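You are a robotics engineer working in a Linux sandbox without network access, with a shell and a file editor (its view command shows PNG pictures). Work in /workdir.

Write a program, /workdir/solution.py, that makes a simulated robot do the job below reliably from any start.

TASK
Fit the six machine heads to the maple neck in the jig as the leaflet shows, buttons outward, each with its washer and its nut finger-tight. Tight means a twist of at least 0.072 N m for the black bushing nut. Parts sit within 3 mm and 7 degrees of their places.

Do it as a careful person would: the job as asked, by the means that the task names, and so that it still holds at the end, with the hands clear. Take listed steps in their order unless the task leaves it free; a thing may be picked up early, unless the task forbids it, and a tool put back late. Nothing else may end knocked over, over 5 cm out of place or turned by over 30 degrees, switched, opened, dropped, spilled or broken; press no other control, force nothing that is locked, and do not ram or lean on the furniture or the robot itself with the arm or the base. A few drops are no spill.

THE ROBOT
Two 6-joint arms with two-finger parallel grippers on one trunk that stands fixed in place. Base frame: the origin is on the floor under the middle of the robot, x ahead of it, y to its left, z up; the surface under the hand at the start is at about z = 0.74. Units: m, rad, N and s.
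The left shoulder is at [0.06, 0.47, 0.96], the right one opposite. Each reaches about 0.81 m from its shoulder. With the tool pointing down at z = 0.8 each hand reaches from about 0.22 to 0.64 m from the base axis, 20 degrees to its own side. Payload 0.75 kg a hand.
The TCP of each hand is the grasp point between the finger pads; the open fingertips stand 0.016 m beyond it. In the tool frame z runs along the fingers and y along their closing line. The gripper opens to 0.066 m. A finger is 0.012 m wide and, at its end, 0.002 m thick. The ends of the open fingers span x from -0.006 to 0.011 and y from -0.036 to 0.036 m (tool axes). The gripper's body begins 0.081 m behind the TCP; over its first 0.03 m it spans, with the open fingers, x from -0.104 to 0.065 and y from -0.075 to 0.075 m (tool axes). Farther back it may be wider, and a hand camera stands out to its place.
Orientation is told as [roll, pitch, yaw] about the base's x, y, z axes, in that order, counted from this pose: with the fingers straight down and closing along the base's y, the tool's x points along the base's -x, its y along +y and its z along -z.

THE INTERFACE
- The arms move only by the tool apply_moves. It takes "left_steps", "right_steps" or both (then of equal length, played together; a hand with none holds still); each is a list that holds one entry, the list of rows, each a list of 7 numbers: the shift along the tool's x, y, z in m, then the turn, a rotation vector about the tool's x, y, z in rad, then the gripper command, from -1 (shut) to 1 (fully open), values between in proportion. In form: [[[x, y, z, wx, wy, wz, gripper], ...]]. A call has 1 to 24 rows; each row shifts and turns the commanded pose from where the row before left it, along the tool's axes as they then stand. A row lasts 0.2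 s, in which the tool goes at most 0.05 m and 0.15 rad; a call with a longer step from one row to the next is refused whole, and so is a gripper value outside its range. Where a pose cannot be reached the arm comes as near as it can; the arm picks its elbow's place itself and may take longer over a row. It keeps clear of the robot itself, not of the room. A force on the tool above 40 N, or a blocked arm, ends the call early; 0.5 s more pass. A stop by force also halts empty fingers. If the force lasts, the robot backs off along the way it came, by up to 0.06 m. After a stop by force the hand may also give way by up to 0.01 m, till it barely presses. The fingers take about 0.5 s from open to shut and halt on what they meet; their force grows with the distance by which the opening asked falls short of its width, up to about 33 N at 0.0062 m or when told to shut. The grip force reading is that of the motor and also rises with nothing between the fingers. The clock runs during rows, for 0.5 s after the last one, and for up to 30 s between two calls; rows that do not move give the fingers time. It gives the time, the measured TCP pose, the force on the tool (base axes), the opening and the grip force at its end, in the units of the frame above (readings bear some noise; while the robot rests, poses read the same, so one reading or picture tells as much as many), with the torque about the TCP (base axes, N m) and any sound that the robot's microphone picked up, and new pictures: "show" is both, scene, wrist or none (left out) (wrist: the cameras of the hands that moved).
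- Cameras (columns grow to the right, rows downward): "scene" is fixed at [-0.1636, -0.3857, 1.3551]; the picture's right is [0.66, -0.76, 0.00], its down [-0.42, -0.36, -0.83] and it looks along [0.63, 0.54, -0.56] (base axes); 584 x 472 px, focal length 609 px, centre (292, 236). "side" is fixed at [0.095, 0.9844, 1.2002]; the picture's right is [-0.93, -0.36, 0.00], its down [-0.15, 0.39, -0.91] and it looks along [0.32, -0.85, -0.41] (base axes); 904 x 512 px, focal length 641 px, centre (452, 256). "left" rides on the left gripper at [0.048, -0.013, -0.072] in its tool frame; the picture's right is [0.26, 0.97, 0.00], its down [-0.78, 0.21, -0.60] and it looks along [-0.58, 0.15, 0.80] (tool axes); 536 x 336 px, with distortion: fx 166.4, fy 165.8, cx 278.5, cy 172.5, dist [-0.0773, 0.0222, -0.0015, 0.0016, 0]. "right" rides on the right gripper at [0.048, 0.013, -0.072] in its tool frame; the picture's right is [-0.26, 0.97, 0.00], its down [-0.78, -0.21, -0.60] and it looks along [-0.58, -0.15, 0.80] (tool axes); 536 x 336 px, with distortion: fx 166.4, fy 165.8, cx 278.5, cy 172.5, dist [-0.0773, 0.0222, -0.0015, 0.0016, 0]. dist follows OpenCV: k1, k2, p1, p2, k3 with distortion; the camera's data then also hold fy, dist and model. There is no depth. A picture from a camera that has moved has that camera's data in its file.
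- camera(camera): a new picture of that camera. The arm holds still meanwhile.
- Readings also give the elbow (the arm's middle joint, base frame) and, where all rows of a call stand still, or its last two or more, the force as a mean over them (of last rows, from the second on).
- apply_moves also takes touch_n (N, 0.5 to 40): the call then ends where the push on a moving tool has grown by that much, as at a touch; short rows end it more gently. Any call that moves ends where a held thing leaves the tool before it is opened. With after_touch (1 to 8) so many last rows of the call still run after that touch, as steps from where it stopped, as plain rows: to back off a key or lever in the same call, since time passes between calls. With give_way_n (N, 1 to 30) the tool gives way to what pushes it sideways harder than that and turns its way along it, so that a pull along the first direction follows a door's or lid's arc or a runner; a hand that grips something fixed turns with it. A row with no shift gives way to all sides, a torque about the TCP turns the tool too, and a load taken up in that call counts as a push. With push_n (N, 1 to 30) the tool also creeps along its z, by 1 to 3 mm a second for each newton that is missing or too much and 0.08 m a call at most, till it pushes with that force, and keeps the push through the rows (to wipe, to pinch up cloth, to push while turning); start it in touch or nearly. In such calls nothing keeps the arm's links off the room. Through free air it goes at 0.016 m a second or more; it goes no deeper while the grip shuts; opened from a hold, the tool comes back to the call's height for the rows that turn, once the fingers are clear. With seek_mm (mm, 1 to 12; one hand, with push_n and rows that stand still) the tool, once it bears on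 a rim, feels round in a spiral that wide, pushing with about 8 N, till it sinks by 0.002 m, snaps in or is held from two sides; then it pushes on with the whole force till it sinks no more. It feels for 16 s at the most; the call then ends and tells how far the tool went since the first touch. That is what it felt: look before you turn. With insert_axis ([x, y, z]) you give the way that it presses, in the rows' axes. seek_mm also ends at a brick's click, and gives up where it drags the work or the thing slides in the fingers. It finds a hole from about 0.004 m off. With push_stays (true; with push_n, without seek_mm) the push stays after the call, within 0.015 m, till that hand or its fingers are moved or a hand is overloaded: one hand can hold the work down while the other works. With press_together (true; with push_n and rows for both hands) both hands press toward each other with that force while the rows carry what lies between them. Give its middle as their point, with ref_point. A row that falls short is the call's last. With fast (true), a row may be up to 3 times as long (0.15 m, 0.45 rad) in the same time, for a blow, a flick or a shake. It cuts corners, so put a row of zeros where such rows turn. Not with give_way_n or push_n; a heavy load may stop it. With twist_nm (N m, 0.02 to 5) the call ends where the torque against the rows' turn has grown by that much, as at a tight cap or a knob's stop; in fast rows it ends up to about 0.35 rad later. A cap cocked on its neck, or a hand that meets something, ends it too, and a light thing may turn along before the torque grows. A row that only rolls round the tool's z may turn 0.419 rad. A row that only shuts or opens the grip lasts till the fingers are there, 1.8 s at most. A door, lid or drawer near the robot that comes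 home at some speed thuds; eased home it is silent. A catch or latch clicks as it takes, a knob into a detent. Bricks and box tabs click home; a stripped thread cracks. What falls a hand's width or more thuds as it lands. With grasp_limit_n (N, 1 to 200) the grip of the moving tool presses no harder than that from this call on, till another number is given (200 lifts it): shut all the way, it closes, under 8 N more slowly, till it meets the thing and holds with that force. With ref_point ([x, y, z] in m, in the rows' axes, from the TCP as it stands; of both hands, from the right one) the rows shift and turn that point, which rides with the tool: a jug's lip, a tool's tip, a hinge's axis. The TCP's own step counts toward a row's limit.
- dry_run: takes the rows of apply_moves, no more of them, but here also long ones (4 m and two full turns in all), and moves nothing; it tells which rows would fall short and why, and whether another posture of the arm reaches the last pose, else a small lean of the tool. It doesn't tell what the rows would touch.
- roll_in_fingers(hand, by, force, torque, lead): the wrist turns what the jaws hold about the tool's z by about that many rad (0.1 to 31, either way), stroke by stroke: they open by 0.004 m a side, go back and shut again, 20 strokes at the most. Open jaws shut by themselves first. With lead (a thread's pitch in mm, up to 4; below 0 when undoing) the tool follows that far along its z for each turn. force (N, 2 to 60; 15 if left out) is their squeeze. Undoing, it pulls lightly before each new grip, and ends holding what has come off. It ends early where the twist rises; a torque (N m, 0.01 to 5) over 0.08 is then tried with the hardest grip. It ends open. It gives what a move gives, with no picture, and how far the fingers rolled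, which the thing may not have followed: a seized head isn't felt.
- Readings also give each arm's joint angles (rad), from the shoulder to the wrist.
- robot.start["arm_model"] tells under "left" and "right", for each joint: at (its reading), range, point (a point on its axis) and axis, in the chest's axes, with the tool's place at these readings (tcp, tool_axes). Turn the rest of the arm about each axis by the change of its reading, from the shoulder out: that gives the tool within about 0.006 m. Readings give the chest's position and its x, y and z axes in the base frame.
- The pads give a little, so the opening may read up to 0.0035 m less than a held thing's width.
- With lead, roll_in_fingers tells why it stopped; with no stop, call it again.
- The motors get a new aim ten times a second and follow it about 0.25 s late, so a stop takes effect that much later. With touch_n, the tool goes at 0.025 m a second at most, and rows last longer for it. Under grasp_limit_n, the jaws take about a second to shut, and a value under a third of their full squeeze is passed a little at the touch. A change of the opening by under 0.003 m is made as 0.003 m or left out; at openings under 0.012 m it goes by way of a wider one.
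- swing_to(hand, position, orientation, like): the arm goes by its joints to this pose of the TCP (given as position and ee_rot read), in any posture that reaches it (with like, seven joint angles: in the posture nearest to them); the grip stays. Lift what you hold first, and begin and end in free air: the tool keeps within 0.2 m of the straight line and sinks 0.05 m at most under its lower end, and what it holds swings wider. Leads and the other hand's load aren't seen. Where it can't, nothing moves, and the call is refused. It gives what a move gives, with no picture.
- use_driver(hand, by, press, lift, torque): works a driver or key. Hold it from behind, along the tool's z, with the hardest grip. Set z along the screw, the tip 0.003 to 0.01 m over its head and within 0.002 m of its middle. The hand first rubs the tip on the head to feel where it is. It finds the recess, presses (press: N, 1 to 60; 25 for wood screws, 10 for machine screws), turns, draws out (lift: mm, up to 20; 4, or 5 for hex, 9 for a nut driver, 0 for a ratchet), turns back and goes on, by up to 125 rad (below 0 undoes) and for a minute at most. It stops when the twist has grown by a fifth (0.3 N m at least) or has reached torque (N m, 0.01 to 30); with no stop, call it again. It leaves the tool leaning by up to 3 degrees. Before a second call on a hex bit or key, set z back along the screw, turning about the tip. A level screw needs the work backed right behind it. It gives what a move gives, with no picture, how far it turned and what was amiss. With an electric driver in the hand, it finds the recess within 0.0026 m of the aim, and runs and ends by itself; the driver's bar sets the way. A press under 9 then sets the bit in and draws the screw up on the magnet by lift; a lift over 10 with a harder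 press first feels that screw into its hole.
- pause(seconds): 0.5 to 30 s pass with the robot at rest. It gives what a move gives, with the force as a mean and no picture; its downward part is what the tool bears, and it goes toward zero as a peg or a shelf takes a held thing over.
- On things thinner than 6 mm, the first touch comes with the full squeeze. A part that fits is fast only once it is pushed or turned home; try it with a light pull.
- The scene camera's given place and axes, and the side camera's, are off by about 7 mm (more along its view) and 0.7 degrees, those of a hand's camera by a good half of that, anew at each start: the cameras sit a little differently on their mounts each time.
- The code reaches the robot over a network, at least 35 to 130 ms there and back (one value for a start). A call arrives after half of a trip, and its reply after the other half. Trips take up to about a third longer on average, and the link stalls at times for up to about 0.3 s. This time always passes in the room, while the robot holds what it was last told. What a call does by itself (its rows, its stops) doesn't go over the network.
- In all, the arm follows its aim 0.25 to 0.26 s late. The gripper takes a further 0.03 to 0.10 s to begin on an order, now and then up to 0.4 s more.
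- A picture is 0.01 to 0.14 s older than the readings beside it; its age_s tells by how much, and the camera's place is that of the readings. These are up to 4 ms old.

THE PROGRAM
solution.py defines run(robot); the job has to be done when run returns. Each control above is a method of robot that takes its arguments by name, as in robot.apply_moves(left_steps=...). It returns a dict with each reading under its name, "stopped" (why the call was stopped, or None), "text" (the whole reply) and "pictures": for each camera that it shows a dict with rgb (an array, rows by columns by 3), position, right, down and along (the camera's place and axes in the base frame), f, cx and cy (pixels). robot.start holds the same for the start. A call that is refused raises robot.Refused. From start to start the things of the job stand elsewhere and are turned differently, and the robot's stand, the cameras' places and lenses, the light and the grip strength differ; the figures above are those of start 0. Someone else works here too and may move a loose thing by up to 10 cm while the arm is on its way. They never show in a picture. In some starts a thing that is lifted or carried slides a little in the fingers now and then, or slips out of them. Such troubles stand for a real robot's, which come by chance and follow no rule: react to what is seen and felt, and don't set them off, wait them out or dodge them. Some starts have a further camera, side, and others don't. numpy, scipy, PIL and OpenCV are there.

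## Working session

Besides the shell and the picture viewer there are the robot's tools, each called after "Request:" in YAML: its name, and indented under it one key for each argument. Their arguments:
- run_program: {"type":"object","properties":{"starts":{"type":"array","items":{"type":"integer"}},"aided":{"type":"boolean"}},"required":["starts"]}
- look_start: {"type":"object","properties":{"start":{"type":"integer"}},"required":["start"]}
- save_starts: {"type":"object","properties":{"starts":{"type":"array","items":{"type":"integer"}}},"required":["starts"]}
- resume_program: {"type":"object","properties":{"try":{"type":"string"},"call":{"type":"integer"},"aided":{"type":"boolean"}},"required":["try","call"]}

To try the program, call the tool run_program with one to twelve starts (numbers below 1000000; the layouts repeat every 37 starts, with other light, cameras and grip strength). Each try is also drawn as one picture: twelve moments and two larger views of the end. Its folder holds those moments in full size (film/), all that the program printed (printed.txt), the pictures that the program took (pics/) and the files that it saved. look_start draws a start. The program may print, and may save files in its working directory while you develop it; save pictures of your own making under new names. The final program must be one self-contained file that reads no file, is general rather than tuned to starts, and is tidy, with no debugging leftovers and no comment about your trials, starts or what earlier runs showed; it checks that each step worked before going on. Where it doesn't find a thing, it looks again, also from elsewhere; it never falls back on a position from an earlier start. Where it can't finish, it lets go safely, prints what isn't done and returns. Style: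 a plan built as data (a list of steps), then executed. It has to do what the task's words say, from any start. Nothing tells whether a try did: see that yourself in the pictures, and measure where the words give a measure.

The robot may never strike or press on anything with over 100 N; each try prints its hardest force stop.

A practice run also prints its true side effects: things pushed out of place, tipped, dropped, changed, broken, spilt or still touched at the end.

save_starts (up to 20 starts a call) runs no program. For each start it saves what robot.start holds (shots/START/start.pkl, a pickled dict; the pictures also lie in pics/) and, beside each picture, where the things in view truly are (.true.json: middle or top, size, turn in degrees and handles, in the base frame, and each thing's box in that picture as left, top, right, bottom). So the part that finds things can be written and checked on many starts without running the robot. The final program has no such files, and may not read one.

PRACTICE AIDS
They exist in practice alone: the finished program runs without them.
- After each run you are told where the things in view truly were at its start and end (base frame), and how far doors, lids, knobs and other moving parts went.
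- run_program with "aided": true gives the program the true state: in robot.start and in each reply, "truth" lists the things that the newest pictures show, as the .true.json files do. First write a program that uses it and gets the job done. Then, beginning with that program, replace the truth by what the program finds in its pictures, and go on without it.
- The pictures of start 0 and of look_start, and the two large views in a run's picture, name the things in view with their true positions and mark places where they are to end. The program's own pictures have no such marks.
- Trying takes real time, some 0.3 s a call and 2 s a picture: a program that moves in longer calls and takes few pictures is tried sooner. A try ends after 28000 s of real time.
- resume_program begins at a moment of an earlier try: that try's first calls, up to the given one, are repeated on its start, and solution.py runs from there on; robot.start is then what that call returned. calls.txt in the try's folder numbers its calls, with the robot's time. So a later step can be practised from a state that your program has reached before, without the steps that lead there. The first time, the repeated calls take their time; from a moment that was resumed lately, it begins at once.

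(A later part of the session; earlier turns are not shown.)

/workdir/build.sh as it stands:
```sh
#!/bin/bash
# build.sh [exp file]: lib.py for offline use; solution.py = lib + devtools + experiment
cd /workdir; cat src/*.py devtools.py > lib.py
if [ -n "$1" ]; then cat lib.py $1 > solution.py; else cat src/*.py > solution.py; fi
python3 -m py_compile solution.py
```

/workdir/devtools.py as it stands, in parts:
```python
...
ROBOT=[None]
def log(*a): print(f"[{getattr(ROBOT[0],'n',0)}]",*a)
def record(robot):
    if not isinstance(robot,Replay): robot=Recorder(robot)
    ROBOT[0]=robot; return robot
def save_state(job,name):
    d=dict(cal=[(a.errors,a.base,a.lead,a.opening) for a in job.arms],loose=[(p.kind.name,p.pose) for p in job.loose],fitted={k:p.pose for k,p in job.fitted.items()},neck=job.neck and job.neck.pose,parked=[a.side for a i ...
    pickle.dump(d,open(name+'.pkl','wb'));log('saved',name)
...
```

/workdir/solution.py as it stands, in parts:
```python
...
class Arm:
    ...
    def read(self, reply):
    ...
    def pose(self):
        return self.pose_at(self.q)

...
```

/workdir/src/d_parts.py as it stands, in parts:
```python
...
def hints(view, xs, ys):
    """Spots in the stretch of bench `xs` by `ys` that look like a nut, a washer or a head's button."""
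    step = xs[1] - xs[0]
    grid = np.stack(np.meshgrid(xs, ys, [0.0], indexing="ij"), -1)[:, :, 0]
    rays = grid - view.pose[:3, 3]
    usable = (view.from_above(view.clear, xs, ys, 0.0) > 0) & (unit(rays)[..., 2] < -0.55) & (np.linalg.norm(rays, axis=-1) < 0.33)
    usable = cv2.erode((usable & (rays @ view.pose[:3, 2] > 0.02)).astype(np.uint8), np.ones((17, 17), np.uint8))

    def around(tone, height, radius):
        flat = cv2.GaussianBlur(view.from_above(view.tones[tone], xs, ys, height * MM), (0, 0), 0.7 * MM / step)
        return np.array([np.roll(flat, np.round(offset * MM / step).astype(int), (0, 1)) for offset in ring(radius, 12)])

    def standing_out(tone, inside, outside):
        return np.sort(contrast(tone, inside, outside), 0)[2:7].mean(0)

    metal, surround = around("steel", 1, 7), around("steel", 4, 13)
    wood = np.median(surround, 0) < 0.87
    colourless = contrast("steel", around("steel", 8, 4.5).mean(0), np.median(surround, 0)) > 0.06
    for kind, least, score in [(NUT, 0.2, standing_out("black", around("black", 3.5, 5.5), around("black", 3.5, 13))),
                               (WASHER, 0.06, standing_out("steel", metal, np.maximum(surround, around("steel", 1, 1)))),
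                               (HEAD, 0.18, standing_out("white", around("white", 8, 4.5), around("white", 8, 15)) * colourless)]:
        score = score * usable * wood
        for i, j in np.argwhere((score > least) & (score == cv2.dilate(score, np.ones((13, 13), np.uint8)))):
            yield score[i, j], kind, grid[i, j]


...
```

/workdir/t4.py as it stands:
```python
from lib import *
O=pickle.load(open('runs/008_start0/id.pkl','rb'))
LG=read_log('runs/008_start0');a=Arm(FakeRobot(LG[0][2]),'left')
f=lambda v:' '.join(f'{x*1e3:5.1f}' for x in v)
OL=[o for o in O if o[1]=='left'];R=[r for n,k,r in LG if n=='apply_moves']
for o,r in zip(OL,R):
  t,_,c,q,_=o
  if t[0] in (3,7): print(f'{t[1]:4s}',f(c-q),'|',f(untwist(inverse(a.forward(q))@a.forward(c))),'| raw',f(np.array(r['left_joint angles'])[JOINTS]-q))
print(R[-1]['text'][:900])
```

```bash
        views = [self.look_at(np.clip(place * [1, 1, 0] + [0, y, 0], [-0.13, -0.14, 0], [0.06, 0.6, 0])) for y in (-0.06, 0.06)]
        seen = self.loose_in(views, BENCH_Y[np.abs(BENCH_Y - place[1]) < 0.2])
        self.loose = seen + [part for part in self.loose if apart(part.place, place) > 0.05 and all(apart(part.place, other.place) > 0.012 for other in seen)]
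        log('looked round', mm(place), [self.lacking(kind) for kind in (HEAD, WASHER, NUT)], [(p.kind.name[-4:], mm(p.place), round(p.quality, 2)) for p in seen])

    def free_spots(self, kind, ground, count=6):
        """Clear places on the bench that both hands reach well."""
        room = np.vstack([prism(ring(radius), 0) for radius in (0, 8, 15, 22 if kind is HEAD else 18)])
        spots = sorted(SPOTS, key=lambda spot: max(np.linalg.norm(spot - arm.root) for arm in self.arms) + 0.05 * min(ground.crowding(spot + room), 99))
        chosen = []
        for spot in spots:
            if all(np.linalg.norm(spot - other) > 0.028 for other in chosen):
                chosen.append(spot)
        return chosen[:count]

    def plan_carry(self, kind, target, leaving):
        """The best way to get a loose part to `target`; it may first lead to a spot where the part is handed over or turned."""
        if not any(part.kind is kind for part in self.loose):
            self.survey([kind])
        parts = [part for part in self.loose if part.kind is kind]
        parts = [part for part in parts if apart(part.place, target[:3, 3]) < 0.02] or parts
        taking = {(arm, part): taking_costs(arm, part, ground) for part in parts for ground in [self.ground(part)] for arm in self.arms}
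        for ((_, part), costs), (place, heading) in itertools.product(taking.items(), self.misses):
            costs += (apart(part.place, place) < 0.012) * (1.0 + 2.0 * (np.abs(wrap(HEADINGS - heading)) < 25 * DEG))
        options = [Carry(np.inf, *[None] * 6)]
        options += [best_carry(arm, part, costs, target, leaving[arm]) for (arm, part), costs in taking.items() if kind is HEAD or not part.leans]
        if taking and cheapest(options).cost > RELAY_PRICE + min(costs.min() for costs in leaving.values()) + 1.0:
            ground = self.ground()
            for spot in self.free_spots(kind, ground):
                there = {arm: grip_costs(arm, kind, spot, ground) for arm in self.arms}
                for yaw in HEADINGS[::2] if kind is HEAD else [0.0]:
                    laid = Part(kind, frame(spot, rot_z(yaw)))
                    onward = cheapest([best_carry(arm, laid, there[arm], target, leaving[arm]) for arm in self.arms]).cost
                    onward += RELAY_PRICE + ground.crowding(np.vstack(blocks_of(laid)) * [1, 1, 0])
                    first = cheapest([best_carry(arm, part, costs, laid.pose, there[arm]) for (arm, part), costs in taking.items()])
                    options.append(first._replace(cost=first.cost + onward))
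        carry = cheapest(options)
        if carry.cost == np.inf:
            self.loose = [part for part in self.loose if part.kind is not kind]
            raise Setback(f"no {kind.name} is found within reach")
        log('carry', kind.name, round(carry.cost, 1), carry.arm.side, round(carry.tilt / DEG), round(carry.heading / DEG), round(wrap(carry.turn) / DEG), mm(carry.part.place), mm(carry.target))
        return carry

    def fetch(self, kind, target, leaving=None):
        """Pick up a part that is to go to the pose `target`; gives the axes that the part is to have there."""
        leaving = leaving or {arm: grip_costs(arm, kind, target[:3, 3], self.ground()) for arm in self.arms}
        for _ in range(4):
            carry = self.plan_carry(kind, target, leaving)
            yaw = carry.part.yaw
            self.take(carry)
            if kind is not HEAD:
                yaw = carry.part.yaw + wrap(carry.heading - hand_heading(carry.arm.pose))
            goal = frame(carry.target, rot_z(yaw + carry.turn))
            if np.array_equal(carry.target, target[:3, 3]):
                return goal[:3, :3]
            self.lay_down(goal)
        raise Setback(f"the {kind.name} does not come within reach")

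    def relocate(self, part, view, radius=7 * MM):
        score, pose = seek(view, part, radius, (-0.1, 0.0, 0.1) if part.kind.period else (0.0,))
        found = fit_part([view], Part(part.kind, pose), ON_BENCH * [1, 1, 0.2, 1, 1, 1])
        log('  hover', mm(found.place - part.place), round(score, 2), round(found.quality, 2), tru(view.arm, part.kind.name, part.place))
        if found.quality < 0.5:
            self.misses.append((part.place.copy(), hand_heading(view.tips)))
            self.look_round(part.place)
            raise Setback(f"the {part.kind.name} is not where it was")
        part.pose, part.quality = found.pose, found.quality

    def touch_down(self, arm, goal, look=False):
        """Lower the fingertips at `goal` until they stand on what is under them."""
        arm.move(shifted(goal, -1.5 * MM * UP), stride=0.002, free=False)
        for _ in range(4):
            before = arm.pose[2, 3]
            arm.move(shifted(goal, (before - goal[2, 3] - 3 * MM) * UP), stride=0.002, free=False, rest=1, look=look)
            log('  touch', mm(arm.pose[:3, 3] - goal[:3, 3]), np.round(arm.efforts(), 1))
            if before - arm.pose[2, 3] < 0.4 * MM:
                return

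    def take(self, carry):
        arm, part, yaw = carry.arm, carry.part, carry.part.yaw
        kind, grip = part.kind, GRIPS[part.kind.name]
        if not part.leans:
            part.pose = frame(foothold(part), rot_z(yaw))

        def goal():
            heading = carry.heading + (wrap(part.yaw - yaw) if kind is HEAD else wrap(part.yaw - carry.heading, kind.period) if kind is NUT else 0)
            return grip_pose(kind, part.place if kind is HEAD else foothold(part), heading, carry.tilt)

        arm.opening = grip.opening
        above = self.snap(arm, shifted(goal(), (HOVER + 8 * MM * (kind is HEAD)) * UP))
        self.relocate(part, above)
        for height in (HOVER - 8 * MM, 10 * MM, 4 * MM):
            arm.move(shifted(goal(), height * UP), stride=0.005)
        if kind is HEAD:
            arm.move(goal(), stride=0.002, free=False)
            part.pose = fit_part([above, arm.look()], part, ON_BENCH * [0.3, 0.3, 2, 1, 1, 0.2], spans=(2, 1.5, 1)).pose
        for attempt in range(3 * (kind is not HEAD)):
            arm.settle(shifted(goal(), 4 * MM * UP), across=1.0 * MM, height=2.5 * MM, turn=2 * DEG, tries=3)
            self.touch_down(arm, goal(), look=True)
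            sight, rise = unit(part.place - above.pose[:3, 3]), np.clip(lowest_tip(arm) - part.floor, -3 * MM, 3 * MM)
            found = fit_part([arm.seen()], Part(kind, shifted(part.pose, sight * rise / sight[2])), ON_BENCH * [0.15, 0.15, 0.2, 1, 1, 0.2], spans=(2, 1.5, 1))
            log('  near', mm(found.place - part.place), round(found.quality, 2))
            if found.quality > 0.6:
                part.pose, part.floor = found.pose, part.floor + rise
            miss = (inverse(goal()) @ arm.pose)[:3, 3]
            if abs(miss[0]) < 1.6 * MM * np.cos(carry.tilt) and abs(miss[1]) < 2.5 * MM and arm.pose[2, 3] < goal()[2, 3] + 1.5 * MM or attempt == 2:
                break
            arm.move(shifted(goal(), 5 * MM * UP), stride=0.003)
        width = arm.grip(0.0, force=grip.force)
        if kind is not HEAD:
            part.pose = frame(foothold(part), rot_z(part.yaw))
        held = inverse(arm.pose) @ part.pose
        log('  gripped', mm(width), mm(held[:3, 3]))
        held = frame(held[:3, 3] * [1, 0, 1], rot(np.cross(held[:3, 2], held[:3, 2] * [1, 0, 1])) @ held[:3, :3] if part.leans else held[:3, :3])
        if abs(width - grip.width) > 2 * MM:
            arm.grip(grip.opening)
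            self.misses.append((part.place.copy(), carry.heading))
            self.look_round(part.place)
            raise Setback(f"the fingers missed the {kind.name}")
        self.loose.remove(part)
        self.hand = (arm, part, held)

    def holds(self):
        arm, part, _ = self.hand
        return arm.width > GRIPS[part.kind.name].width - 3 * MM

    def bring(self, pose):
        """Carry the held part to `pose`, and look how it sits in the fingers."""
        self.inspect(self.snap(self.hand[0], self.holding_at(pose)))

    def inspect(self, view):
        """Take the held part's pose in the fingers from the view, where the view shows it well enough."""
        arm, part, held = self.hand
        if not self.holds():
            raise Setback(f"the {part.kind.name} slipped out of the fingers")
        fingers = [apply(view.tips, finger_corners(view.width, side, 0.04)) for side in (-1, 1)]
        spread = np.r_[1.5 * MM, 0.1 * MM, 0.3 * MM, 0.02, 0.2 if part.kind is WASHER else 0.03, 0.03]
        slides = [(0, 0), (-3, 0), (3, 0), (-6, 0), (6, 0)] + [(x, z) for z in (2, 4, 7) for x in (0, -3, 3) if part.kind is not WASHER]
        best = Part(part.kind, view.tips @ held)
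        for x, z in slides:
            seen = fit_part([view], Part(part.kind, view.tips @ shifted(held, [x * MM, 0, z * MM])), spread, axes=view.tips[:3, :3], hidden_by=fingers)
            best = seen if seen.quality > best.quality + 0.1 else best
            if best.quality > 0.75:
                break
        log('  in hand', mm((inverse(view.tips) @ best.pose - held)[:3, 3]), np.round(rotvec(view.tips[:3, :3].T @ best.pose[:3, :3] @ held[:3, :3].T) / DEG), round(best.quality, 2), mm(arm.width), mm(best.place), tru(arm, part.kind.name, best.place))
        if best.quality > 0.65:
            seen = inverse(view.tips) @ best.pose
            self.hand = (arm, part, frame(seen[:3, 3], held[:3, :3]) if part.kind is WASHER else seen)

    def holding_at(self, pose, rise=0.0):
        """The fingertips' pose that has the held part `rise` above `pose`."""
        return shifted(pose @ inverse(self.hand[2]), rise * UP)

    def carried(self):
        return self.hand[0].pose @ self.hand[2]

    def let_go(self, pose):
        if not self.holds():
            raise Setback(f"the {self.hand[1].kind.name} slipped out of the fingers")
        (arm, part, _), self.hand = self.hand, None
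        arm.grip(GRIPS[part.kind.name].opening)
        return Part(part.kind, pose)

    def lay_down(self, pose):
        arm = self.hand[0]
        self.bring(shifted(pose, 0.02 * UP))
        arm.move(self.holding_at(pose, 5 * MM), stride=0.005)
        self.touch_down(arm, self.holding_at(pose))
        self.loose.append(self.let_go(frame(self.carried()[:3, 3] * [1, 1, 0], rot_z(heading_of(self.carried()[:, 0])))))
        self.rise(arm, 0.075)

    def put_aside(self):
        """Lay the held part on a free spot."""
        (arm, part, held), ground = self.hand, self.ground()
        tilt = tilt_index(inverse(held))
        _, spot, costs = cheapest([(costs.min(), spot, costs) for spot in self.free_spots(part.kind, ground)
                                   for costs in [grip_costs(arm, part.kind, spot, ground)[tilt]]])
        self.lay_down(frame(spot, rot_z(HEADINGS[costs.argmin()] - hand_heading(inverse(held)))))

    def recover(self):
        """After a setback: put down what is held, and look for what has fallen."""
        if self.trail:
            self.take_neck_back()
        if self.hand and self.holds():
            self.put_aside()
        if self.hand:
            (arm, part, _), self.hand = self.hand, None
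            place = arm.pose[:3, 3]
            log('LOST', part.kind.name, mm(place))
            arm.grip(GRIPS[part.kind.name].opening)
            self.look_round(place)

    def stand_clear(self):
        for arm in sorted(self.arms, key=lambda arm: -arm.pose[2, 3]):
            arm.grip(max(arm.opening, NUT_OPENING))
            self.park(arm)

    # Machine heads.

    def lower_head(self, seat):
        """Work the held head into its pocket; tells whether it has sunk to the floor."""
        arm = self.hand[0]
        miss = lambda: mm(untwist(inverse(seat) @ self.carried()) * [1, 1, 1, .0573, .0573, .0573])
        arm.move(self.holding_at(seat, 8 * MM), stride=0.004)
        arm.settle(self.holding_at(seat, 7 * MM), across=0.45 * MM, turn=0.7 * DEG)
        log('  above', miss())
        arm.move(self.holding_at(seat, -2 * MM), stride=0.002, free=False)
        log('  down', miss())
        for radius in (1.0 * MM, 1.6 * MM, 2.2 * MM):
            if self.carried()[2, 3] > POCKET_FLOOR + 1.5 * MM:
                arm.move(*[self.holding_at(seat @ frame(radius * along(t), rot_z(2 * DEG * np.sin(1.5 * t))), -3 * MM) for t in np.linspace(0, 4 * np.pi, 20)],
                         self.holding_at(seat, -2 * MM), free=False)
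                log('  wiggled', miss())
        return self.carried()[2, 3] < POCKET_FLOOR + 2.0 * MM

    def seat_head(self, index):
        seat = SEATS[index]
        self.fetch(HEAD, seat, {arm: grip_costs(arm, HEAD, seat[:3, 3], self.ground(*[part for part in self.loose if apart(part.place, seat[:3, 3]) < 0.02])) for arm in self.arms})
        arm = self.hand[0]
        self.bring(shifted(seat, 0.02 * UP))
        if not self.lower_head(seat):
            arm.move(self.holding_at(seat, 0.02), stride=0.004)
            self.inspect(arm.look())
            self.lower_head(seat)
        head = self.let_go(seat)
        views = [arm.look()]
        self.rise(arm, 0.075)
        views.append(arm.look())
        spread, sunk = np.r_[0.6 * MM, 0.6 * MM, 0.15 * MM, 0.005, 0.005, 0.03], HEAD._replace(pieces=head_pieces(3.9))
        seated = fit_part(views, Part(sunk, seat), spread, (2, 1.5, 1))
        other = max((fit_part(views, Part(HEAD, seat @ way), 2 * spread, (2, 1.5, 1)) for way in MISSEATED), key=lambda part: part.quality)
        log('  seated?', round(seated.quality, 2), round(other.quality, 2), tru(arm, 'head', seat[:3, 3]))
        if seated.quality < max(0.4, other.quality - 0.03):
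            self.loose.append(Part(HEAD, other.pose, other.quality, other.place[2]))
            raise Setback("the machine head does not sit in its pocket")
        self.fitted[HEAD.name, index] = head
EOF
cat > src/h_neck.py <<'EOF'

    # The neck is too heavy for an outstretched arm, so one end of it always stays propped.

    def find_neck(self, views):
        """Tells whether the views show the neck, lying on the bench or with its heel on the rest."""
        score, pose = spot_neck(views, np.arange(-0.07, 0.33, 2 * MM), np.arange(-0.4, 0.4, 2 * MM))
        if score > 0.5:
            tip, prop = apply(pose, [[0, NECK_TIP, 0], [0, (REST_FRONT - pose[1, 3]) / pose[1, 1], 0]])
            propped = abs(prop[0]) < 0.045
            neck = fit_neck(views, lying(tip, prop + REST_TOP * propped * UP, NECK_TIP), np.r_[5 * MM, 5 * MM, 2 * MM, 0.005, 0.01, 0.05])
            log('neck', round(score, 2), mm(untwist(neck.pose)), round(neck.quality, 2))
            if neck.quality > 0.6:
                self.neck = neck
                return True
        return False

    def look_for_neck(self):
        places = [apply(self.neck.pose, [-0.02, 0.03, 0])] * bool(self.neck) + [np.array([0.1, y, 0]) for y in (0.05, -0.08, 0.18)]
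        if not any(self.find_neck([self.look_at(place, 0.22, arm=self.arms[0] if place[1] > 0 else None)]) for place in places):
            raise Setback("the neck is not in sight")

    def grasp_neck(self, arm, hold):
        arm.opening = FULL_OPENING
        view = self.snap(arm, shifted(self.neck.pose @ hold, 0.045 * UP))
        seen = fit_part([view], self.neck, np.r_[5 * MM, 5 * MM, 2 * MM, 0.002, 0.002, 0.01], (8, 6, 4, 3, 2), axes=self.neck.pose[:3, :3], trace=neck_outlines)
        log('hover', mm(untwist(inverse(self.neck.pose @ frame(hold[:3, 3])) @ seen.pose @ frame(hold[:3, 3]))), round(seen.quality, 2))
        if seen.quality < 0.5:
            raise Setback("the neck is not where it was")
        self.neck.pose = shifted(self.neck.pose, (seen.pose @ hold - self.neck.pose @ hold)[:3, 3] * [1, 1, 0.5])
        goal = self.neck.pose @ hold
        for height in (25 * MM, 8 * MM):
            arm.move(shifted(goal, height * UP), stride=0.005)
        arm.move(goal, stride=0.002, free=False)
        width = arm.grip(0.0, force=200)
        log('gripped', mm(width), mm(arm.pose[:3, 3] - goal[:3, 3]))
        if not 0.036 < width < 0.06:
            self.release_neck(arm)
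            raise Setback("the fingers missed the neck")

    def carry_neck(self, arm, hold, pose, prop, stride=0.008, free=True):
        self.trail.append((arm.pose, arm.load))
        arm.load = borne(hold[1, 3], prop)
        stopped = arm.move(pose @ hold, stride=stride, free=free)
        log('  carried', mm(arm.pose[:3, 3] - (pose @ hold)[:3, 3]), mm(rotvec(arm.pose[:3, :3] @ (pose @ hold)[:3, :3].T)), np.round(arm.efforts(), 1), round(np.linalg.norm(arm.reply['left_ft_force'])), mm(arm.width), stopped)
        if stopped or np.linalg.norm((arm.pose - pose @ hold)[:3, 3]) > 0.014 or arm.width < 0.036:
            raise Setback("the neck did not follow")

    def take_neck_back(self):
        arm = self.arms[0]
        for pose, load in self.trail[::-1]:
            if arm.width > 0.036:
                arm.move(pose, stride=0.008)
                arm.load = load
        self.release_neck(arm)

    def release_neck(self, arm):
        arm.load, self.trail = 0.0, []
        arm.move(arm.pose)
        arm.grip(FULL_OPENING)
        self.rise(arm, 0.1)

    def heel_rests(self):
        self.look_for_neck()
        return abs(apply(self.neck.pose, [0, REST_BACK - self.neck.place[1], 0])[0]) < 0.025

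    def rest_heel(self):
        arm = self.arms[0]
        if not self.heel_rests():
            hold = best_hold(arm, self.ground(self.neck), (0.44, 0.48, 0.52), np.arange(0, 41, 8), heel_course(self.neck.pose))
            self.grasp_neck(arm, hold)
            for pose, prop, _ in heel_course(self.neck.pose)[1:]:
                self.carry_neck(arm, hold, pose, prop)
            self.neck.pose = pose
            self.release_neck(arm)
            if not self.heel_rests():
                raise Setback("the heel is not on the rest")

    def watch_headstock(self, eye, guess):
        view = eye.look()
        spread = np.r_[8 * MM, 8 * MM, 8 * MM, 0.01, 0.03, 0.03]
        best = Part(NECK, guess)
        for x, y in itertools.product((0, -4 * MM, 4 * MM, -9 * MM, 9 * MM), repeat=2):
            seen = fit_part([view], Part(NECK, shifted(guess, [x, y, 0])), spread, (5, 4, 3, 2, 1.5), trace=functools.partial(neck_outlines, reach=0.15))
            best = max(best, seen, key=lambda part: part.quality)
            if best.quality > 0.75:
                break
        log('  seen', mm(untwist(best.pose)), 'expected', mm(best.place - guess[:3, 3]), round(best.quality, 2), tru(eye, 'neck', best.place))
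        if best.quality < 0.55:
            raise Setback("the headstock is not in sight")
        return best.pose

    def lower_neck(self):
        """Lift the headstock over the posts and thread it down, while the other hand's camera watches."""
        arm, eye = self.arms
        self.rest_heel()
        hold = best_hold(arm, self.ground(self.neck), (0.17, 0.2, 0.23), np.arange(20, 41, 5), headstock_course(self.neck.pose))
        self.grasp_neck(arm, hold)
        self.trail.append((arm.pose, 0.0))
        hold = inverse(self.neck.pose) @ arm.pose
        eye.opening = FULL_OPENING
        self.travel(eye, self.vantage(eye, np.array([0.01, 0.0, 0.075]), 0.17, -0.5, aside=0.3), height=0.15, yields=False)
        for pose, prop, _ in headstock_course(self.neck.pose)[1:]:
            self.carry_neck(arm, hold, pose, prop)
            if pose[2, 3] > POST_TOP:
                seen = self.watch_headstock(eye, arm.pose @ inverse(hold))
                hold = inverse(seen) @ arm.pose
        for height in (0.07, 0.066, 0.066, 0.056, 0.05, 0.04, 0.03, 0.021):
            pose = lying([0, 0, height], [apply(seen, [0, REST_BACK, 0])[0], REST_BACK, REST_TOP])
            self.carry_neck(arm, hold, pose, REST_BACK, stride=0.003, free=height > POST_TOP)
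            if height > POST_TOP:
                arm.settle(pose @ hold, across=0.6 * MM, turn=0.5 * DEG, tries=4)
            for radius in (1.5 * MM, 2.5 * MM, None):
                seen = self.watch_headstock(eye, arm.pose @ inverse(hold))
                hold = inverse(seen) @ arm.pose
                if height > POST_TOP or seen[2, 3] < max(height, REST_TOP) + 4.5 * MM:
                    break
                if radius is None:
                    raise Setback("the posts do not enter the holes")
                log('  shake', height)
                arm.move(*[shifted(pose @ hold, radius * along(t) - 2 * MM * UP) for t in np.linspace(0, 4 * np.pi, 20)], pose @ hold, free=False)
        self.neck.pose = frame(REST_TOP * UP)
        self.release_neck(arm)

    def align_neck(self):
        """See that the neck lies down on the heads, and nudge its heel to the middle of the rest."""
        arm, home = self.arms[0], frame(REST_TOP * UP)
        for _ in range(4):
            views = [self.look_at([0, y, WASHER_SEAT], 0.19) for y in (0.0, 0.22, 0.45)]
            neck = fit_neck(views, home, np.r_[4 * MM, 4 * MM, 3 * MM, 0.005, 0.01, 0.03])
            middle = apply(neck.pose, [0, 0.24, 0])
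            log('aligned?', mm(untwist(neck.pose)), mm(middle), round(neck.quality, 2), tru(views[-1].arm, 'neck', middle))
            if neck.quality < 0.55 or np.linalg.norm(neck.place - home[:3, 3]) > 4 * MM:
                raise Setback("the neck does not lie on the machine heads")
            if abs(middle[0]) < 1.5 * MM:
                self.neck = Part(NECK, home)
                return
            self.neck, straight = neck, lying(neck.place, [0, REST_BACK, REST_TOP])
            hold = best_hold(arm, self.ground(neck), (0.4, 0.44, 0.48), np.arange(0, 41, 8), [(neck.pose, 0.0, False), (straight, 0.0, False)])
            self.grasp_neck(arm, hold)
            goal = shifted(arm.pose, ((straight - neck.pose) @ hold)[:3, 3] * [1, 0, 0])
            arm.move(goal, stride=0.002)
            arm.settle(goal, across=1.0 * MM, height=3 * MM, turn=2 * DEG, tries=5)
            self.release_neck(arm)
        raise Setback("the heel does not stay in the middle of the rest")
EOF
cat > src/i_posts.py <<'EOF'

    # Washers and nuts.

    def post_costs(self, kind, index, height):
        """For each arm, the cost of each tilt and heading of the hand with a part `height` up the post."""
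        ground = self.ground(*[self.fitted.get((each.name, index)) for each in (HEAD, WASHER, NUT)])
        return {arm: grip_costs(arm, kind, POSTS[index] + height * UP, ground) for arm in self.arms}

    def slip_over(self, pose):
        """Pass the held ring over the post at `pose` and centre it there, clear above the threaded sleeve."""
        arm = self.hand[0]
        self.bring(shifted(pose, (POST_TOP + 16 * MM) * UP))
        for _ in range(3):
            arm.move(self.holding_at(pose, POST_TOP + 6 * MM), stride=0.004)
            arm.settle(self.holding_at(pose, POST_TOP + 5 * MM), across=0.8 * MM, height=2.5 * MM, turn=1.5 * DEG, tries=6)
            arm.move(self.holding_at(pose, ROUND_POST + MM), stride=0.003, free=False)
            log('  over', mm((self.carried() - pose)[:3, 3]), np.round(arm.efforts(), 1))
            arm.settle(self.holding_at(pose, ROUND_POST), across=0.45 * MM, turn=1.0 * DEG, tries=6)
            log('  centred', mm((self.carried() - pose)[:3, 3]), np.round(arm.efforts(), 1), mm(arm.width))
            if self.holds() and self.carried()[2, 3] < POST_TOP - 2 * MM:
                return
            arm.move(self.holding_at(pose, POST_TOP + 16 * MM), stride=0.004)
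            self.inspect(arm.look())
        raise Setback("the post does not go through the hole")

    def seen_on_post(self, view, kind, index, height, doubt=0.3 * MM):
        """The part as the view shows it about `height` up the post."""
        shaft = [prism(ring(4.5), height / MM + kind.height / MM, 47.5) + POSTS[index], prism(ring(3.0), 47.5, 59) + POSTS[index]]
        spread = np.r_[0.7 * MM, 0.7 * MM, doubt, 0.02, 0.02, 0.3]
        tries = [fit_part([view], Part(kind, frame(POSTS[index] + height * UP, rot_z(yaw))), spread, (2, 1.5, 1), hidden_by=shaft * (kind is WASHER))
                 for yaw in ((0.0, 0.35, 0.7) if kind is NUT else (0.0,))]
        part = max(tries, key=lambda part: part.quality)
        log('  on post', kind.name, mm(part.place - POSTS[index]), round(part.yaw / DEG), round(part.quality, 2), tru(view.arm, kind.name, part.place))
        return part

    def press_washer(self, index):
        """Work a washer that hangs on the sleeve's shoulder down with the half-shut fingers; gives the arm and how low they came."""
        costs = self.post_costs(NUT, index, NUT_SEAT + MM)
        arm = min(self.arms, key=lambda arm: costs[arm].min())
        i, j = np.unravel_index(costs[arm].argmin(), costs[arm].shape)
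        pose = grip_pose(NUT, POSTS[index], HEADINGS[j], TILTS[i])
        arm.opening = 12.5 * MM
        self.travel(arm, shifted(pose, (POST_TOP + 5 * MM) * UP), height=0.07)
        arm.move(shifted(pose, ROUND_POST * UP), stride=0.003)
        arm.settle(shifted(pose, ROUND_POST * UP), across=0.6 * MM, height=2.5 * MM, turn=2 * DEG, tries=6)
        arm.move(shifted(pose, (NUT_SEAT + 3 * MM) * UP), stride=0.002, free=False)
        arm.move(*[shifted(pose, 1.5 * MM * along(t) + (NUT_SEAT + MM) * UP) for t in np.linspace(0, 4 * np.pi, 16)], shifted(pose, NUT_SEAT * UP), free=False)
        height = (arm.pose - pose)[2, 3]
        log('  pressed', mm((arm.pose - pose)[:3, 3]), np.round(arm.efforts(), 1))
        arm.move(shifted(pose, ROUND_POST * UP), stride=0.003, free=False)
        arm.opening = GRIPS[WASHER.name].opening
        return arm, height

    def fit_washer(self, index):
        seat, arm, height = frame(POSTS[index] + WASHER_SEAT * UP), None, np.inf
        if (WASHER.name, index) not in self.fitted:
            axes = self.fetch(WASHER, seat, self.post_costs(WASHER, index, THREAD_START))
            arm = self.hand[0]
            self.slip_over(frame(POSTS[index], axes))
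            self.fitted[WASHER.name, index] = self.let_go(seat)
        for _ in range(3):
            if arm:
                self.rise(arm, 0.075)
                if self.seen_on_post(arm.look(), WASHER, index, WASHER_SEAT).quality > (0.7 if height > NUT_SEAT + 2 * MM else 0.5):
                    return
            arm, height = self.press_washer(index)
        if self.seen_on_post(self.look_at(seat[:3, 3], 0.13), WASHER, index, WASHER_SEAT).quality < 0.5:
            del self.fitted[WASHER.name, index]
            raise Setback("the washer does not lie on the headstock")

    def start_nut(self, index):
        """Set a nut on the sleeve and turn it until a light pull shows that the thread has it."""
        poses = self.post_costs(NUT, index, THREAD_START - 2 * MM)
        strokes = {arm: np.array([stroke_costs(costs, steps) + 6 / steps for steps in START_STEPS]) for arm, costs in poses.items()}
        axes = self.fetch(NUT, frame(POSTS[index] + NUT_SEAT * UP), {arm: costs.min(0) for arm, costs in strokes.items()})
        arm, first = self.hand[0], frame(POSTS[index], axes)
        hand = self.holding_at(first)
        stroke = START_STEPS[strokes[arm][:, tilt_index(hand), np.abs(wrap(HEADINGS - hand_heading(hand))).argmin()].argmin()] * HEADINGS[1]
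        way = [first @ frame(axes=rot_z(-turn)) for turn in np.linspace(0, stroke, 2 + int(stroke / 0.08))]
        self.slip_over(first)
        arm.grip(0.0, force=200)
        where = lambda: (mm((self.carried() - first)[:3, 3]), np.round(arm.efforts(), 1), mm(arm.width))
        for radius in np.array([0, 1.2, 2.0, 1.2]) * MM:
            arm.move(self.holding_at(first, THREAD_START - 2.5 * MM), stride=0.002, free=False)
            if radius:
                arm.move(*[self.holding_at(shifted(first, radius * (1 - t / 16) * along(t)), THREAD_START - 2.5 * MM) for t in np.linspace(0, 4 * np.pi, 16)], free=False)
            log('  down', *where())
            arm.move(*[self.holding_at(pose, THREAD_START - 2.5 * MM) for pose in way], free=False)
            log('  turned', round(stroke / DEG), *where())
            low = arm.pose[2, 3]
            arm.move(self.holding_at(way[-1], THREAD_START + 4.5 * MM), stride=0.002, free=False)
            log('  pulled', *where())
            if arm.pose[2, 3] - low < 2.8 * MM and self.carried()[2, 3] < THREAD_START + 3 * MM:
                arm.move(self.holding_at(way[-1], THREAD_START), stride=0.002, free=False)
                self.fitted[NUT.name, index] = self.let_go(shifted(way[-1], (THREAD_START - stroke * LEAD) * UP))
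                return
            arm.move(*[self.holding_at(pose, THREAD_START + 5 * MM) for pose in way[::-1]])
            arm.settle(self.holding_at(first, THREAD_START + 5 * MM), across=0.45 * MM, tries=5)
        raise Setback("the thread does not take the nut")

    def tighten_nut(self, index):
        """Turn the nut down stroke by stroke, until the fingers begin to ride over its corners."""
        post, nut, step = POSTS[index] + TURNING_HEIGHT * UP, self.fitted[NUT.name, index], HEADINGS[1]
        price, arm, steps, i, j = cheapest([(costs.min(), arm, steps, *np.unravel_index(costs.argmin(), costs.shape))
                                            for arm, poses in self.post_costs(NUT, index, TURNING_HEIGHT).items()
                                            for steps in STROKE_STEPS for costs in [stroke_costs(poses, steps) + 16 / steps]])
        log('strokes', round(price, 1), arm.side, steps * 7.5, round(TILTS[i] / DEG), round(HEADINGS[j] / DEG))
        if price == np.inf:
            raise Setback("the nut is out of reach")

        def at(turn):
            return grip_pose(NUT, post, HEADINGS[j] - turn, TILTS[i])

        def sweep(start, end):
            return [at(turn) for turn in np.linspace(start, end, 2 + int(abs(end - start) / 0.099))[1:]]

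        arm.opening = NUT_OPENING
        self.travel(arm, shifted(at(0.0), 0.025 * UP), height=0.068)
        arm.move(at(0.0), stride=0.004)
        here, tight = 0.0, False
        for _ in range(int(8 * 2 * np.pi / (steps * step))):
            start = (HEADINGS[j] - nut.yaw + step) % NUT.period - step
            start = max(0.0, start) if start < (steps - 2) * step else 0.0
            arm.move(*sweep(here, start), free=False)
            miss = mm((arm.pose - at(start))[:3, 3])
            arm.settle(at(start), across=1.5 * MM, height=1.5 * MM, turn=2 * DEG, tries=4)
            miss2 = mm((arm.pose - at(start))[:3, 3])
            widths, here = [arm.grip(0.0, force=TIGHTENING_GRIP)], start
            free_run = start + (nut.place[2] - NUT_SEAT - 0.45 * MM) / LEAD
            ends = np.linspace(start, steps * step, 1 + max(1, round(steps - start / step)))[1:]
            for end in ends[(ends > free_run) | (ends == ends[-1])]:
                arm.move(*sweep(here, end), free=False)
                widths, here = widths + [arm.width], end
                if widths[-1] > min(widths) + 0.55 * MM:
                    tight = 12 * MM < min(widths) < 13.7 * MM
                    break
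            log(f'  {(THREAD_START - nut.place[2]) * 1000:.2f}', round(start / DEG), round(here / DEG), miss, miss2, mm((arm.pose - at(here))[:3, 3]), mm(widths)[:1], mm(widths)[1:][-4:], arm.reply[arm.side + '_torque'][2], arm.reply['stopped'] or '')
            arm.grip(NUT_OPENING)
            nut.pose = nut.pose @ frame((start - here) * LEAD * UP, rot_z(start - here))
            if tight:
                break
        self.rise(arm, 0.075)
        view = arm.look()
        low, high = (self.seen_on_post(view, NUT, index, height, 1.5 * MM) for height in (NUT_SEAT, NUT_SEAT + 4.5 * MM))
        seen = max(low, high, key=lambda part: part.quality)
        if not tight or seen.quality > 0.6 and seen.place[2] > NUT_SEAT + 2 * MM:
            nut.pose = seen.pose if seen.quality > 0.6 else nut.pose
            raise Setback("the nut is not tight on its washer")
EOF
cat > src/j_run.py <<'EOF'


# ------------------------------------------------------------------------------------------------ the plan

Step = namedtuple("Step", "what action arguments", defaults=((),))
PLACES = range(len(POSTS))
PLAN = [Step("find the jig", Job.find_jig),
        Step("calibrate the arms on the jig", Job.calibrate),
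        Step("find the parts", Job.survey),
        *[Step(f"seat machine head {k + 1}", Job.seat_head, (k,)) for k in PLACES],
        Step("lay the neck over the posts", Job.lower_neck),
        Step("align the neck", Job.align_neck),
        *[Step(f"fit washer {k + 1}", Job.fit_washer, (k,)) for k in PLACES],
        *[Step(f"{verb} nut {k + 1}", action, (k,)) for k in PLACES for verb, action in (("start", Job.start_nut), ("tighten", Job.tighten_nut))]]
ATTEMPTS = 6


def attempt(job, what, action, *arguments):
    """Tells whether the action went through."""
    try:
        action(job, *arguments)
    except (Setback, job.robot.Refused) as trouble:
        print(f"{what}: {trouble}")
        return False
    return True


def carry_out(job, step):
    for _ in range(ATTEMPTS):
        if attempt(job, step.what, step.action, *step.arguments):
            return True
        if not any(attempt(job, "recover", Job.recover) for _ in range(2)):
            break
    return False


def run(robot):
    job = Job(robot)
    undone = list(itertools.dropwhile(lambda step: carry_out(job, step), PLAN))
    attempt(job, "stand clear", Job.stand_clear)
    print("Not done: " + ", ".join(step.what for step in undone) if undone else "All six machine heads are fitted.")
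EOF
python3 - <<'EOF'
p='/workdir/src/g_job.py';s=open(p).read()
s=s.replace('''RELAY_PRICE = 3.0
''','''RELAY_PRICE = 3.0
TURNING_HEIGHT, NUT_OPENING, TIGHTENING_GRIP, LEAD = 42.5 * MM, 23 * MM, 27, MM / (2 * np.pi)
START_STEPS, STROKE_STEPS = (2, 4, 8, 12), (2, 4, 6, 8, 16, 24)
''')
open(p,'w').write(s)
open('/workdir/devtools.py','a').write('''
def dump_views(views):
    try:
        n=getattr(ROBOT[0],'n',0)
        if isinstance(ROBOT[0],Recorder): pickle.dump([dump_view(v) for v in views],open(f'views{n}.pkl','wb'))
    except Exception as e: print('dump',e)
''')
EOF
./build.sh; cat > t6.py <<'EOF'
from lib import *
def load(run):
    D=pickle.load(open(run+'/survey.pkl','rb'));V=[load_view(d) for d in D['views']];base=D['cal'][0][1]
    T=things(read_log(run)[0][2]);return V,base,T
if __name__=='__main__':
  for run in sys.argv[1:]:
    V,base,T=load(run);t=time.time()
    P=find_parts(V,BENCH_X,BENCH_Y,Ground(FIXTURES));print(run,len(P),time.time()-t)
    for p in sorted(P,key=lambda p:(p.kind.name,-p.quality)):
        if p.kind is not WASHER:continue
        c=apply(p.pose,[.016*(p.kind is HEAD),0,p.kind.height/2])
        tt=[(apply(base,t['centre'])-c,t) for t in T if p.kind.name in t['name']];d,t=min(tt,key=lambda e:np.linalg.norm(e[0]))
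        print(p.kind.name[-6:],f'{p.quality:.2f}',mm(p.place),p.leans,mm(p.floor),*((mm(d),round(wrap(t['yaw']*DEG+np.pi/2-p.yaw,p.kind.period or 1e-9)/DEG)) if np.linalg.norm(d)<.012 else ['-']))
EOF
/usr/bin/time -v python3 t6.py runs/009_start32 runs/009_start12 2>&1 | egrep -v "^\s" ; /usr/bin/time -f %MkB python3 t6.py runs/009_start26
```

```text
bash: line 960: /usr/bin/time: No such file or directorybash: /usr/bin/time: No such file or directory
```

```bash
cd /workdir && echo "import resource;print(resource.getrusage(0).ru_maxrss/1e3,'MB')" >> t6.py; python3 t6.py runs/009_start32 runs/009_start12;python3 t6.py runs/009_start26
```

```text
runs/009_start32 18 13.667430639266968
washer 1.00 [-119.3, 43.8, 0.1] False 0.0 [-5.6, -2.8, -1.0] 0
washer 1.00 [-162.9, 121.6, 7.8] False 8.0 [-4.4, -3.3, -0.6] 0
washer 1.00 [-120.6, -61.4, -0.2] False 0.0 [-5.2, -2.6, -0.6] 0
washer 1.00 [-132.3, -145.3, -0.3] False 0.0 [-6.1, -2.6, -0.6] 0
washer 1.00 [-187.8, 223.6, 0.0] False 0.0 [-3.8, -2.1, -0.9] 0
washer 0.99 [-123.8, -100.1, -0.3] False 0.0 [-6.2, -2.8, -0.6] 0
runs/009_start12 17 14.386943101882935
washer 1.00 [-84.5, -67.6, -0.5] False 0.0 [-0.2, 1.4, -0.0] 0
washer 1.00 [-93.7, -27.5, 0.1] False 0.0 [-1.0, 1.3, -0.6] 0
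washer 1.00 [-188.5, 241.0, 0.8] False 0.0 [-0.9, 1.9, -1.3] 0
washer 0.98 [-166.4, 54.0, 7.7] False 8.0 [-0.2, 1.8, -0.2] 0
washer 0.97 [-48.2, -146.7, -0.7] False 0.0 [-0.5, 2.4, 0.2] 0
washer 0.94 [-167.0, 195.8, 0.3] False 0.0 [-0.5, 2.1, -0.8] 0
403.612 MB
runs/009_start26 18 14.331739902496338
washer 1.00 [-57.8, -105.0, -0.2] False 0.0 [-0.9, -1.6, -0.2] 0
washer 0.96 [-194.7, 119.8, 0.0] False 0.0 [1.2, -0.2, -0.4] 0
washer 0.94 [-127.0, 134.3, 0.0] False 0.0 [2.6, -0.3, -0.4] 0
washer 0.91 [-150.1, -96.1, 0.7] False 0.0 [-0.5, -1.6, -1.1] 0
washer 0.88 [-105.0, 79.1, -0.1] False 0.0 [1.0, -1.3, -0.3] 0
washer 0.84 [-126.7, 2.8, -0.4] False 0.0 [1.0, -0.8, -0.0] 0
394.172 MB
```

```bash
cd /workdir && python3 - <<'EOF'
def sub(path, old, new):
    s=open(path).read(); assert s.count(old)==1,(path,old); open(path,'w').write(s.replace(old,new))
sub('src/d_parts.py','yield score[i, j], kind, grid[i, j]','yield score[i, j], kind, np.array([xs[i], ys[j], 0.0])')
sub('src/d_parts.py','''    step = xs[1] - xs[0]
    grid = np.stack(np.meshgrid(xs, ys, [0.0]''','''    step, ys = xs[1] - xs[0], ys[np.abs(ys - view.pose[1, 3]) < 0.28]
    if len(ys) < 20:
        return
    grid = np.stack(np.meshgrid(xs, ys, [0.0]''')
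EOF
cat > exp.py <<'EOF'
_run=run
def run(robot):
    global PLAN
    PLAN=[s for s in PLAN if not s.what.startswith('tighten') or s.what[-1] in '2']
    global carry_out
    co=carry_out
    def carry_out(job,step):
        log('==',step.what,round(getattr(ROBOT[0],'last',{'t':0})['t']));ok=co(job,step)
        save_state(job,f'state{ROBOT[0].n}',quiet=True)
        return ok
    _run(record(robot))
    log('cpu',round(time.process_time()))
    print(' '*1500+'.')
EOF
sed -i 's/^def save_state(job,name):/def save_state(job,name,quiet=False):/; s/pickle.dump(d,open(name+.\.pkl.,.wb.));log(.saved.,name)/pickle.dump(d,open(name+".pkl","wb"));quiet or log("saved",name)/' devtools.py
sed -i 's/loose=\[(p.kind.name,p.pose) for p in job.loose\]/loose=[(p.kind.name,p.pose,p.floor) for p in job.loose]/; s/job.loose=\[Part(K\[k\],p) for k,p in d\[.loose.\]\]/job.loose=[Part(K[k],p,0,*f) for k,p,*f in d["loose"]]/' devtools.py
grep -n "def save_state" -A8 devtools.py | cut -c1-200; ./build.sh exp.py; python3 t20.py; python3 -m pyflakes solution.py 2>&1 | head
```

```text
51:def save_state(job,name,quiet=False):
52-    d=dict(cal=[(a.errors,a.base,a.lead,a.opening) for a in job.arms],loose=[(p.kind.name,p.pose,p.floor) for p in job.loose],fitted={k:p.pose for k,p in job.fitted.items()},neck=job.neck and job.n
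53-    pickle.dump(d,open(name+".pkl","wb"));quiet or log("saved",name)
54-def load_state(robot,path):
55-    d=pickle.load(open(path,'rb'));robot.start.setdefault('arm_model',d['model']);job=Job(robot);K={k.name:k for k in(HEAD,WASHER,NUT)}
56-    for a,c in zip(job.arms,d['cal']):a.errors,a.base,a.lead,a.opening=c
57-    job.loose=[Part(K[k],p,0,*f) for k,p,*f in d["loose"]];job.fitted={k:Part(K[k[0]],p) for k,p in d['fitted'].items()};job.neck=None if d['neck'] is None else Part(NECK,d['neck']);job.parked={a f
58-    return job
59-def run_views(path,state):
import 93.896 ['RssAnon:\t   43976 kB\n']
load 107.08 ['RssAnon:\t   57220 kB\n']
uint8
find 212.38 ['RssAnon:\t  104732 kB\n']
neck 212.38 ['RssAnon:\t  106272 kB\n']
1.2875535488128662
python3.13: No module named pyflakes
```

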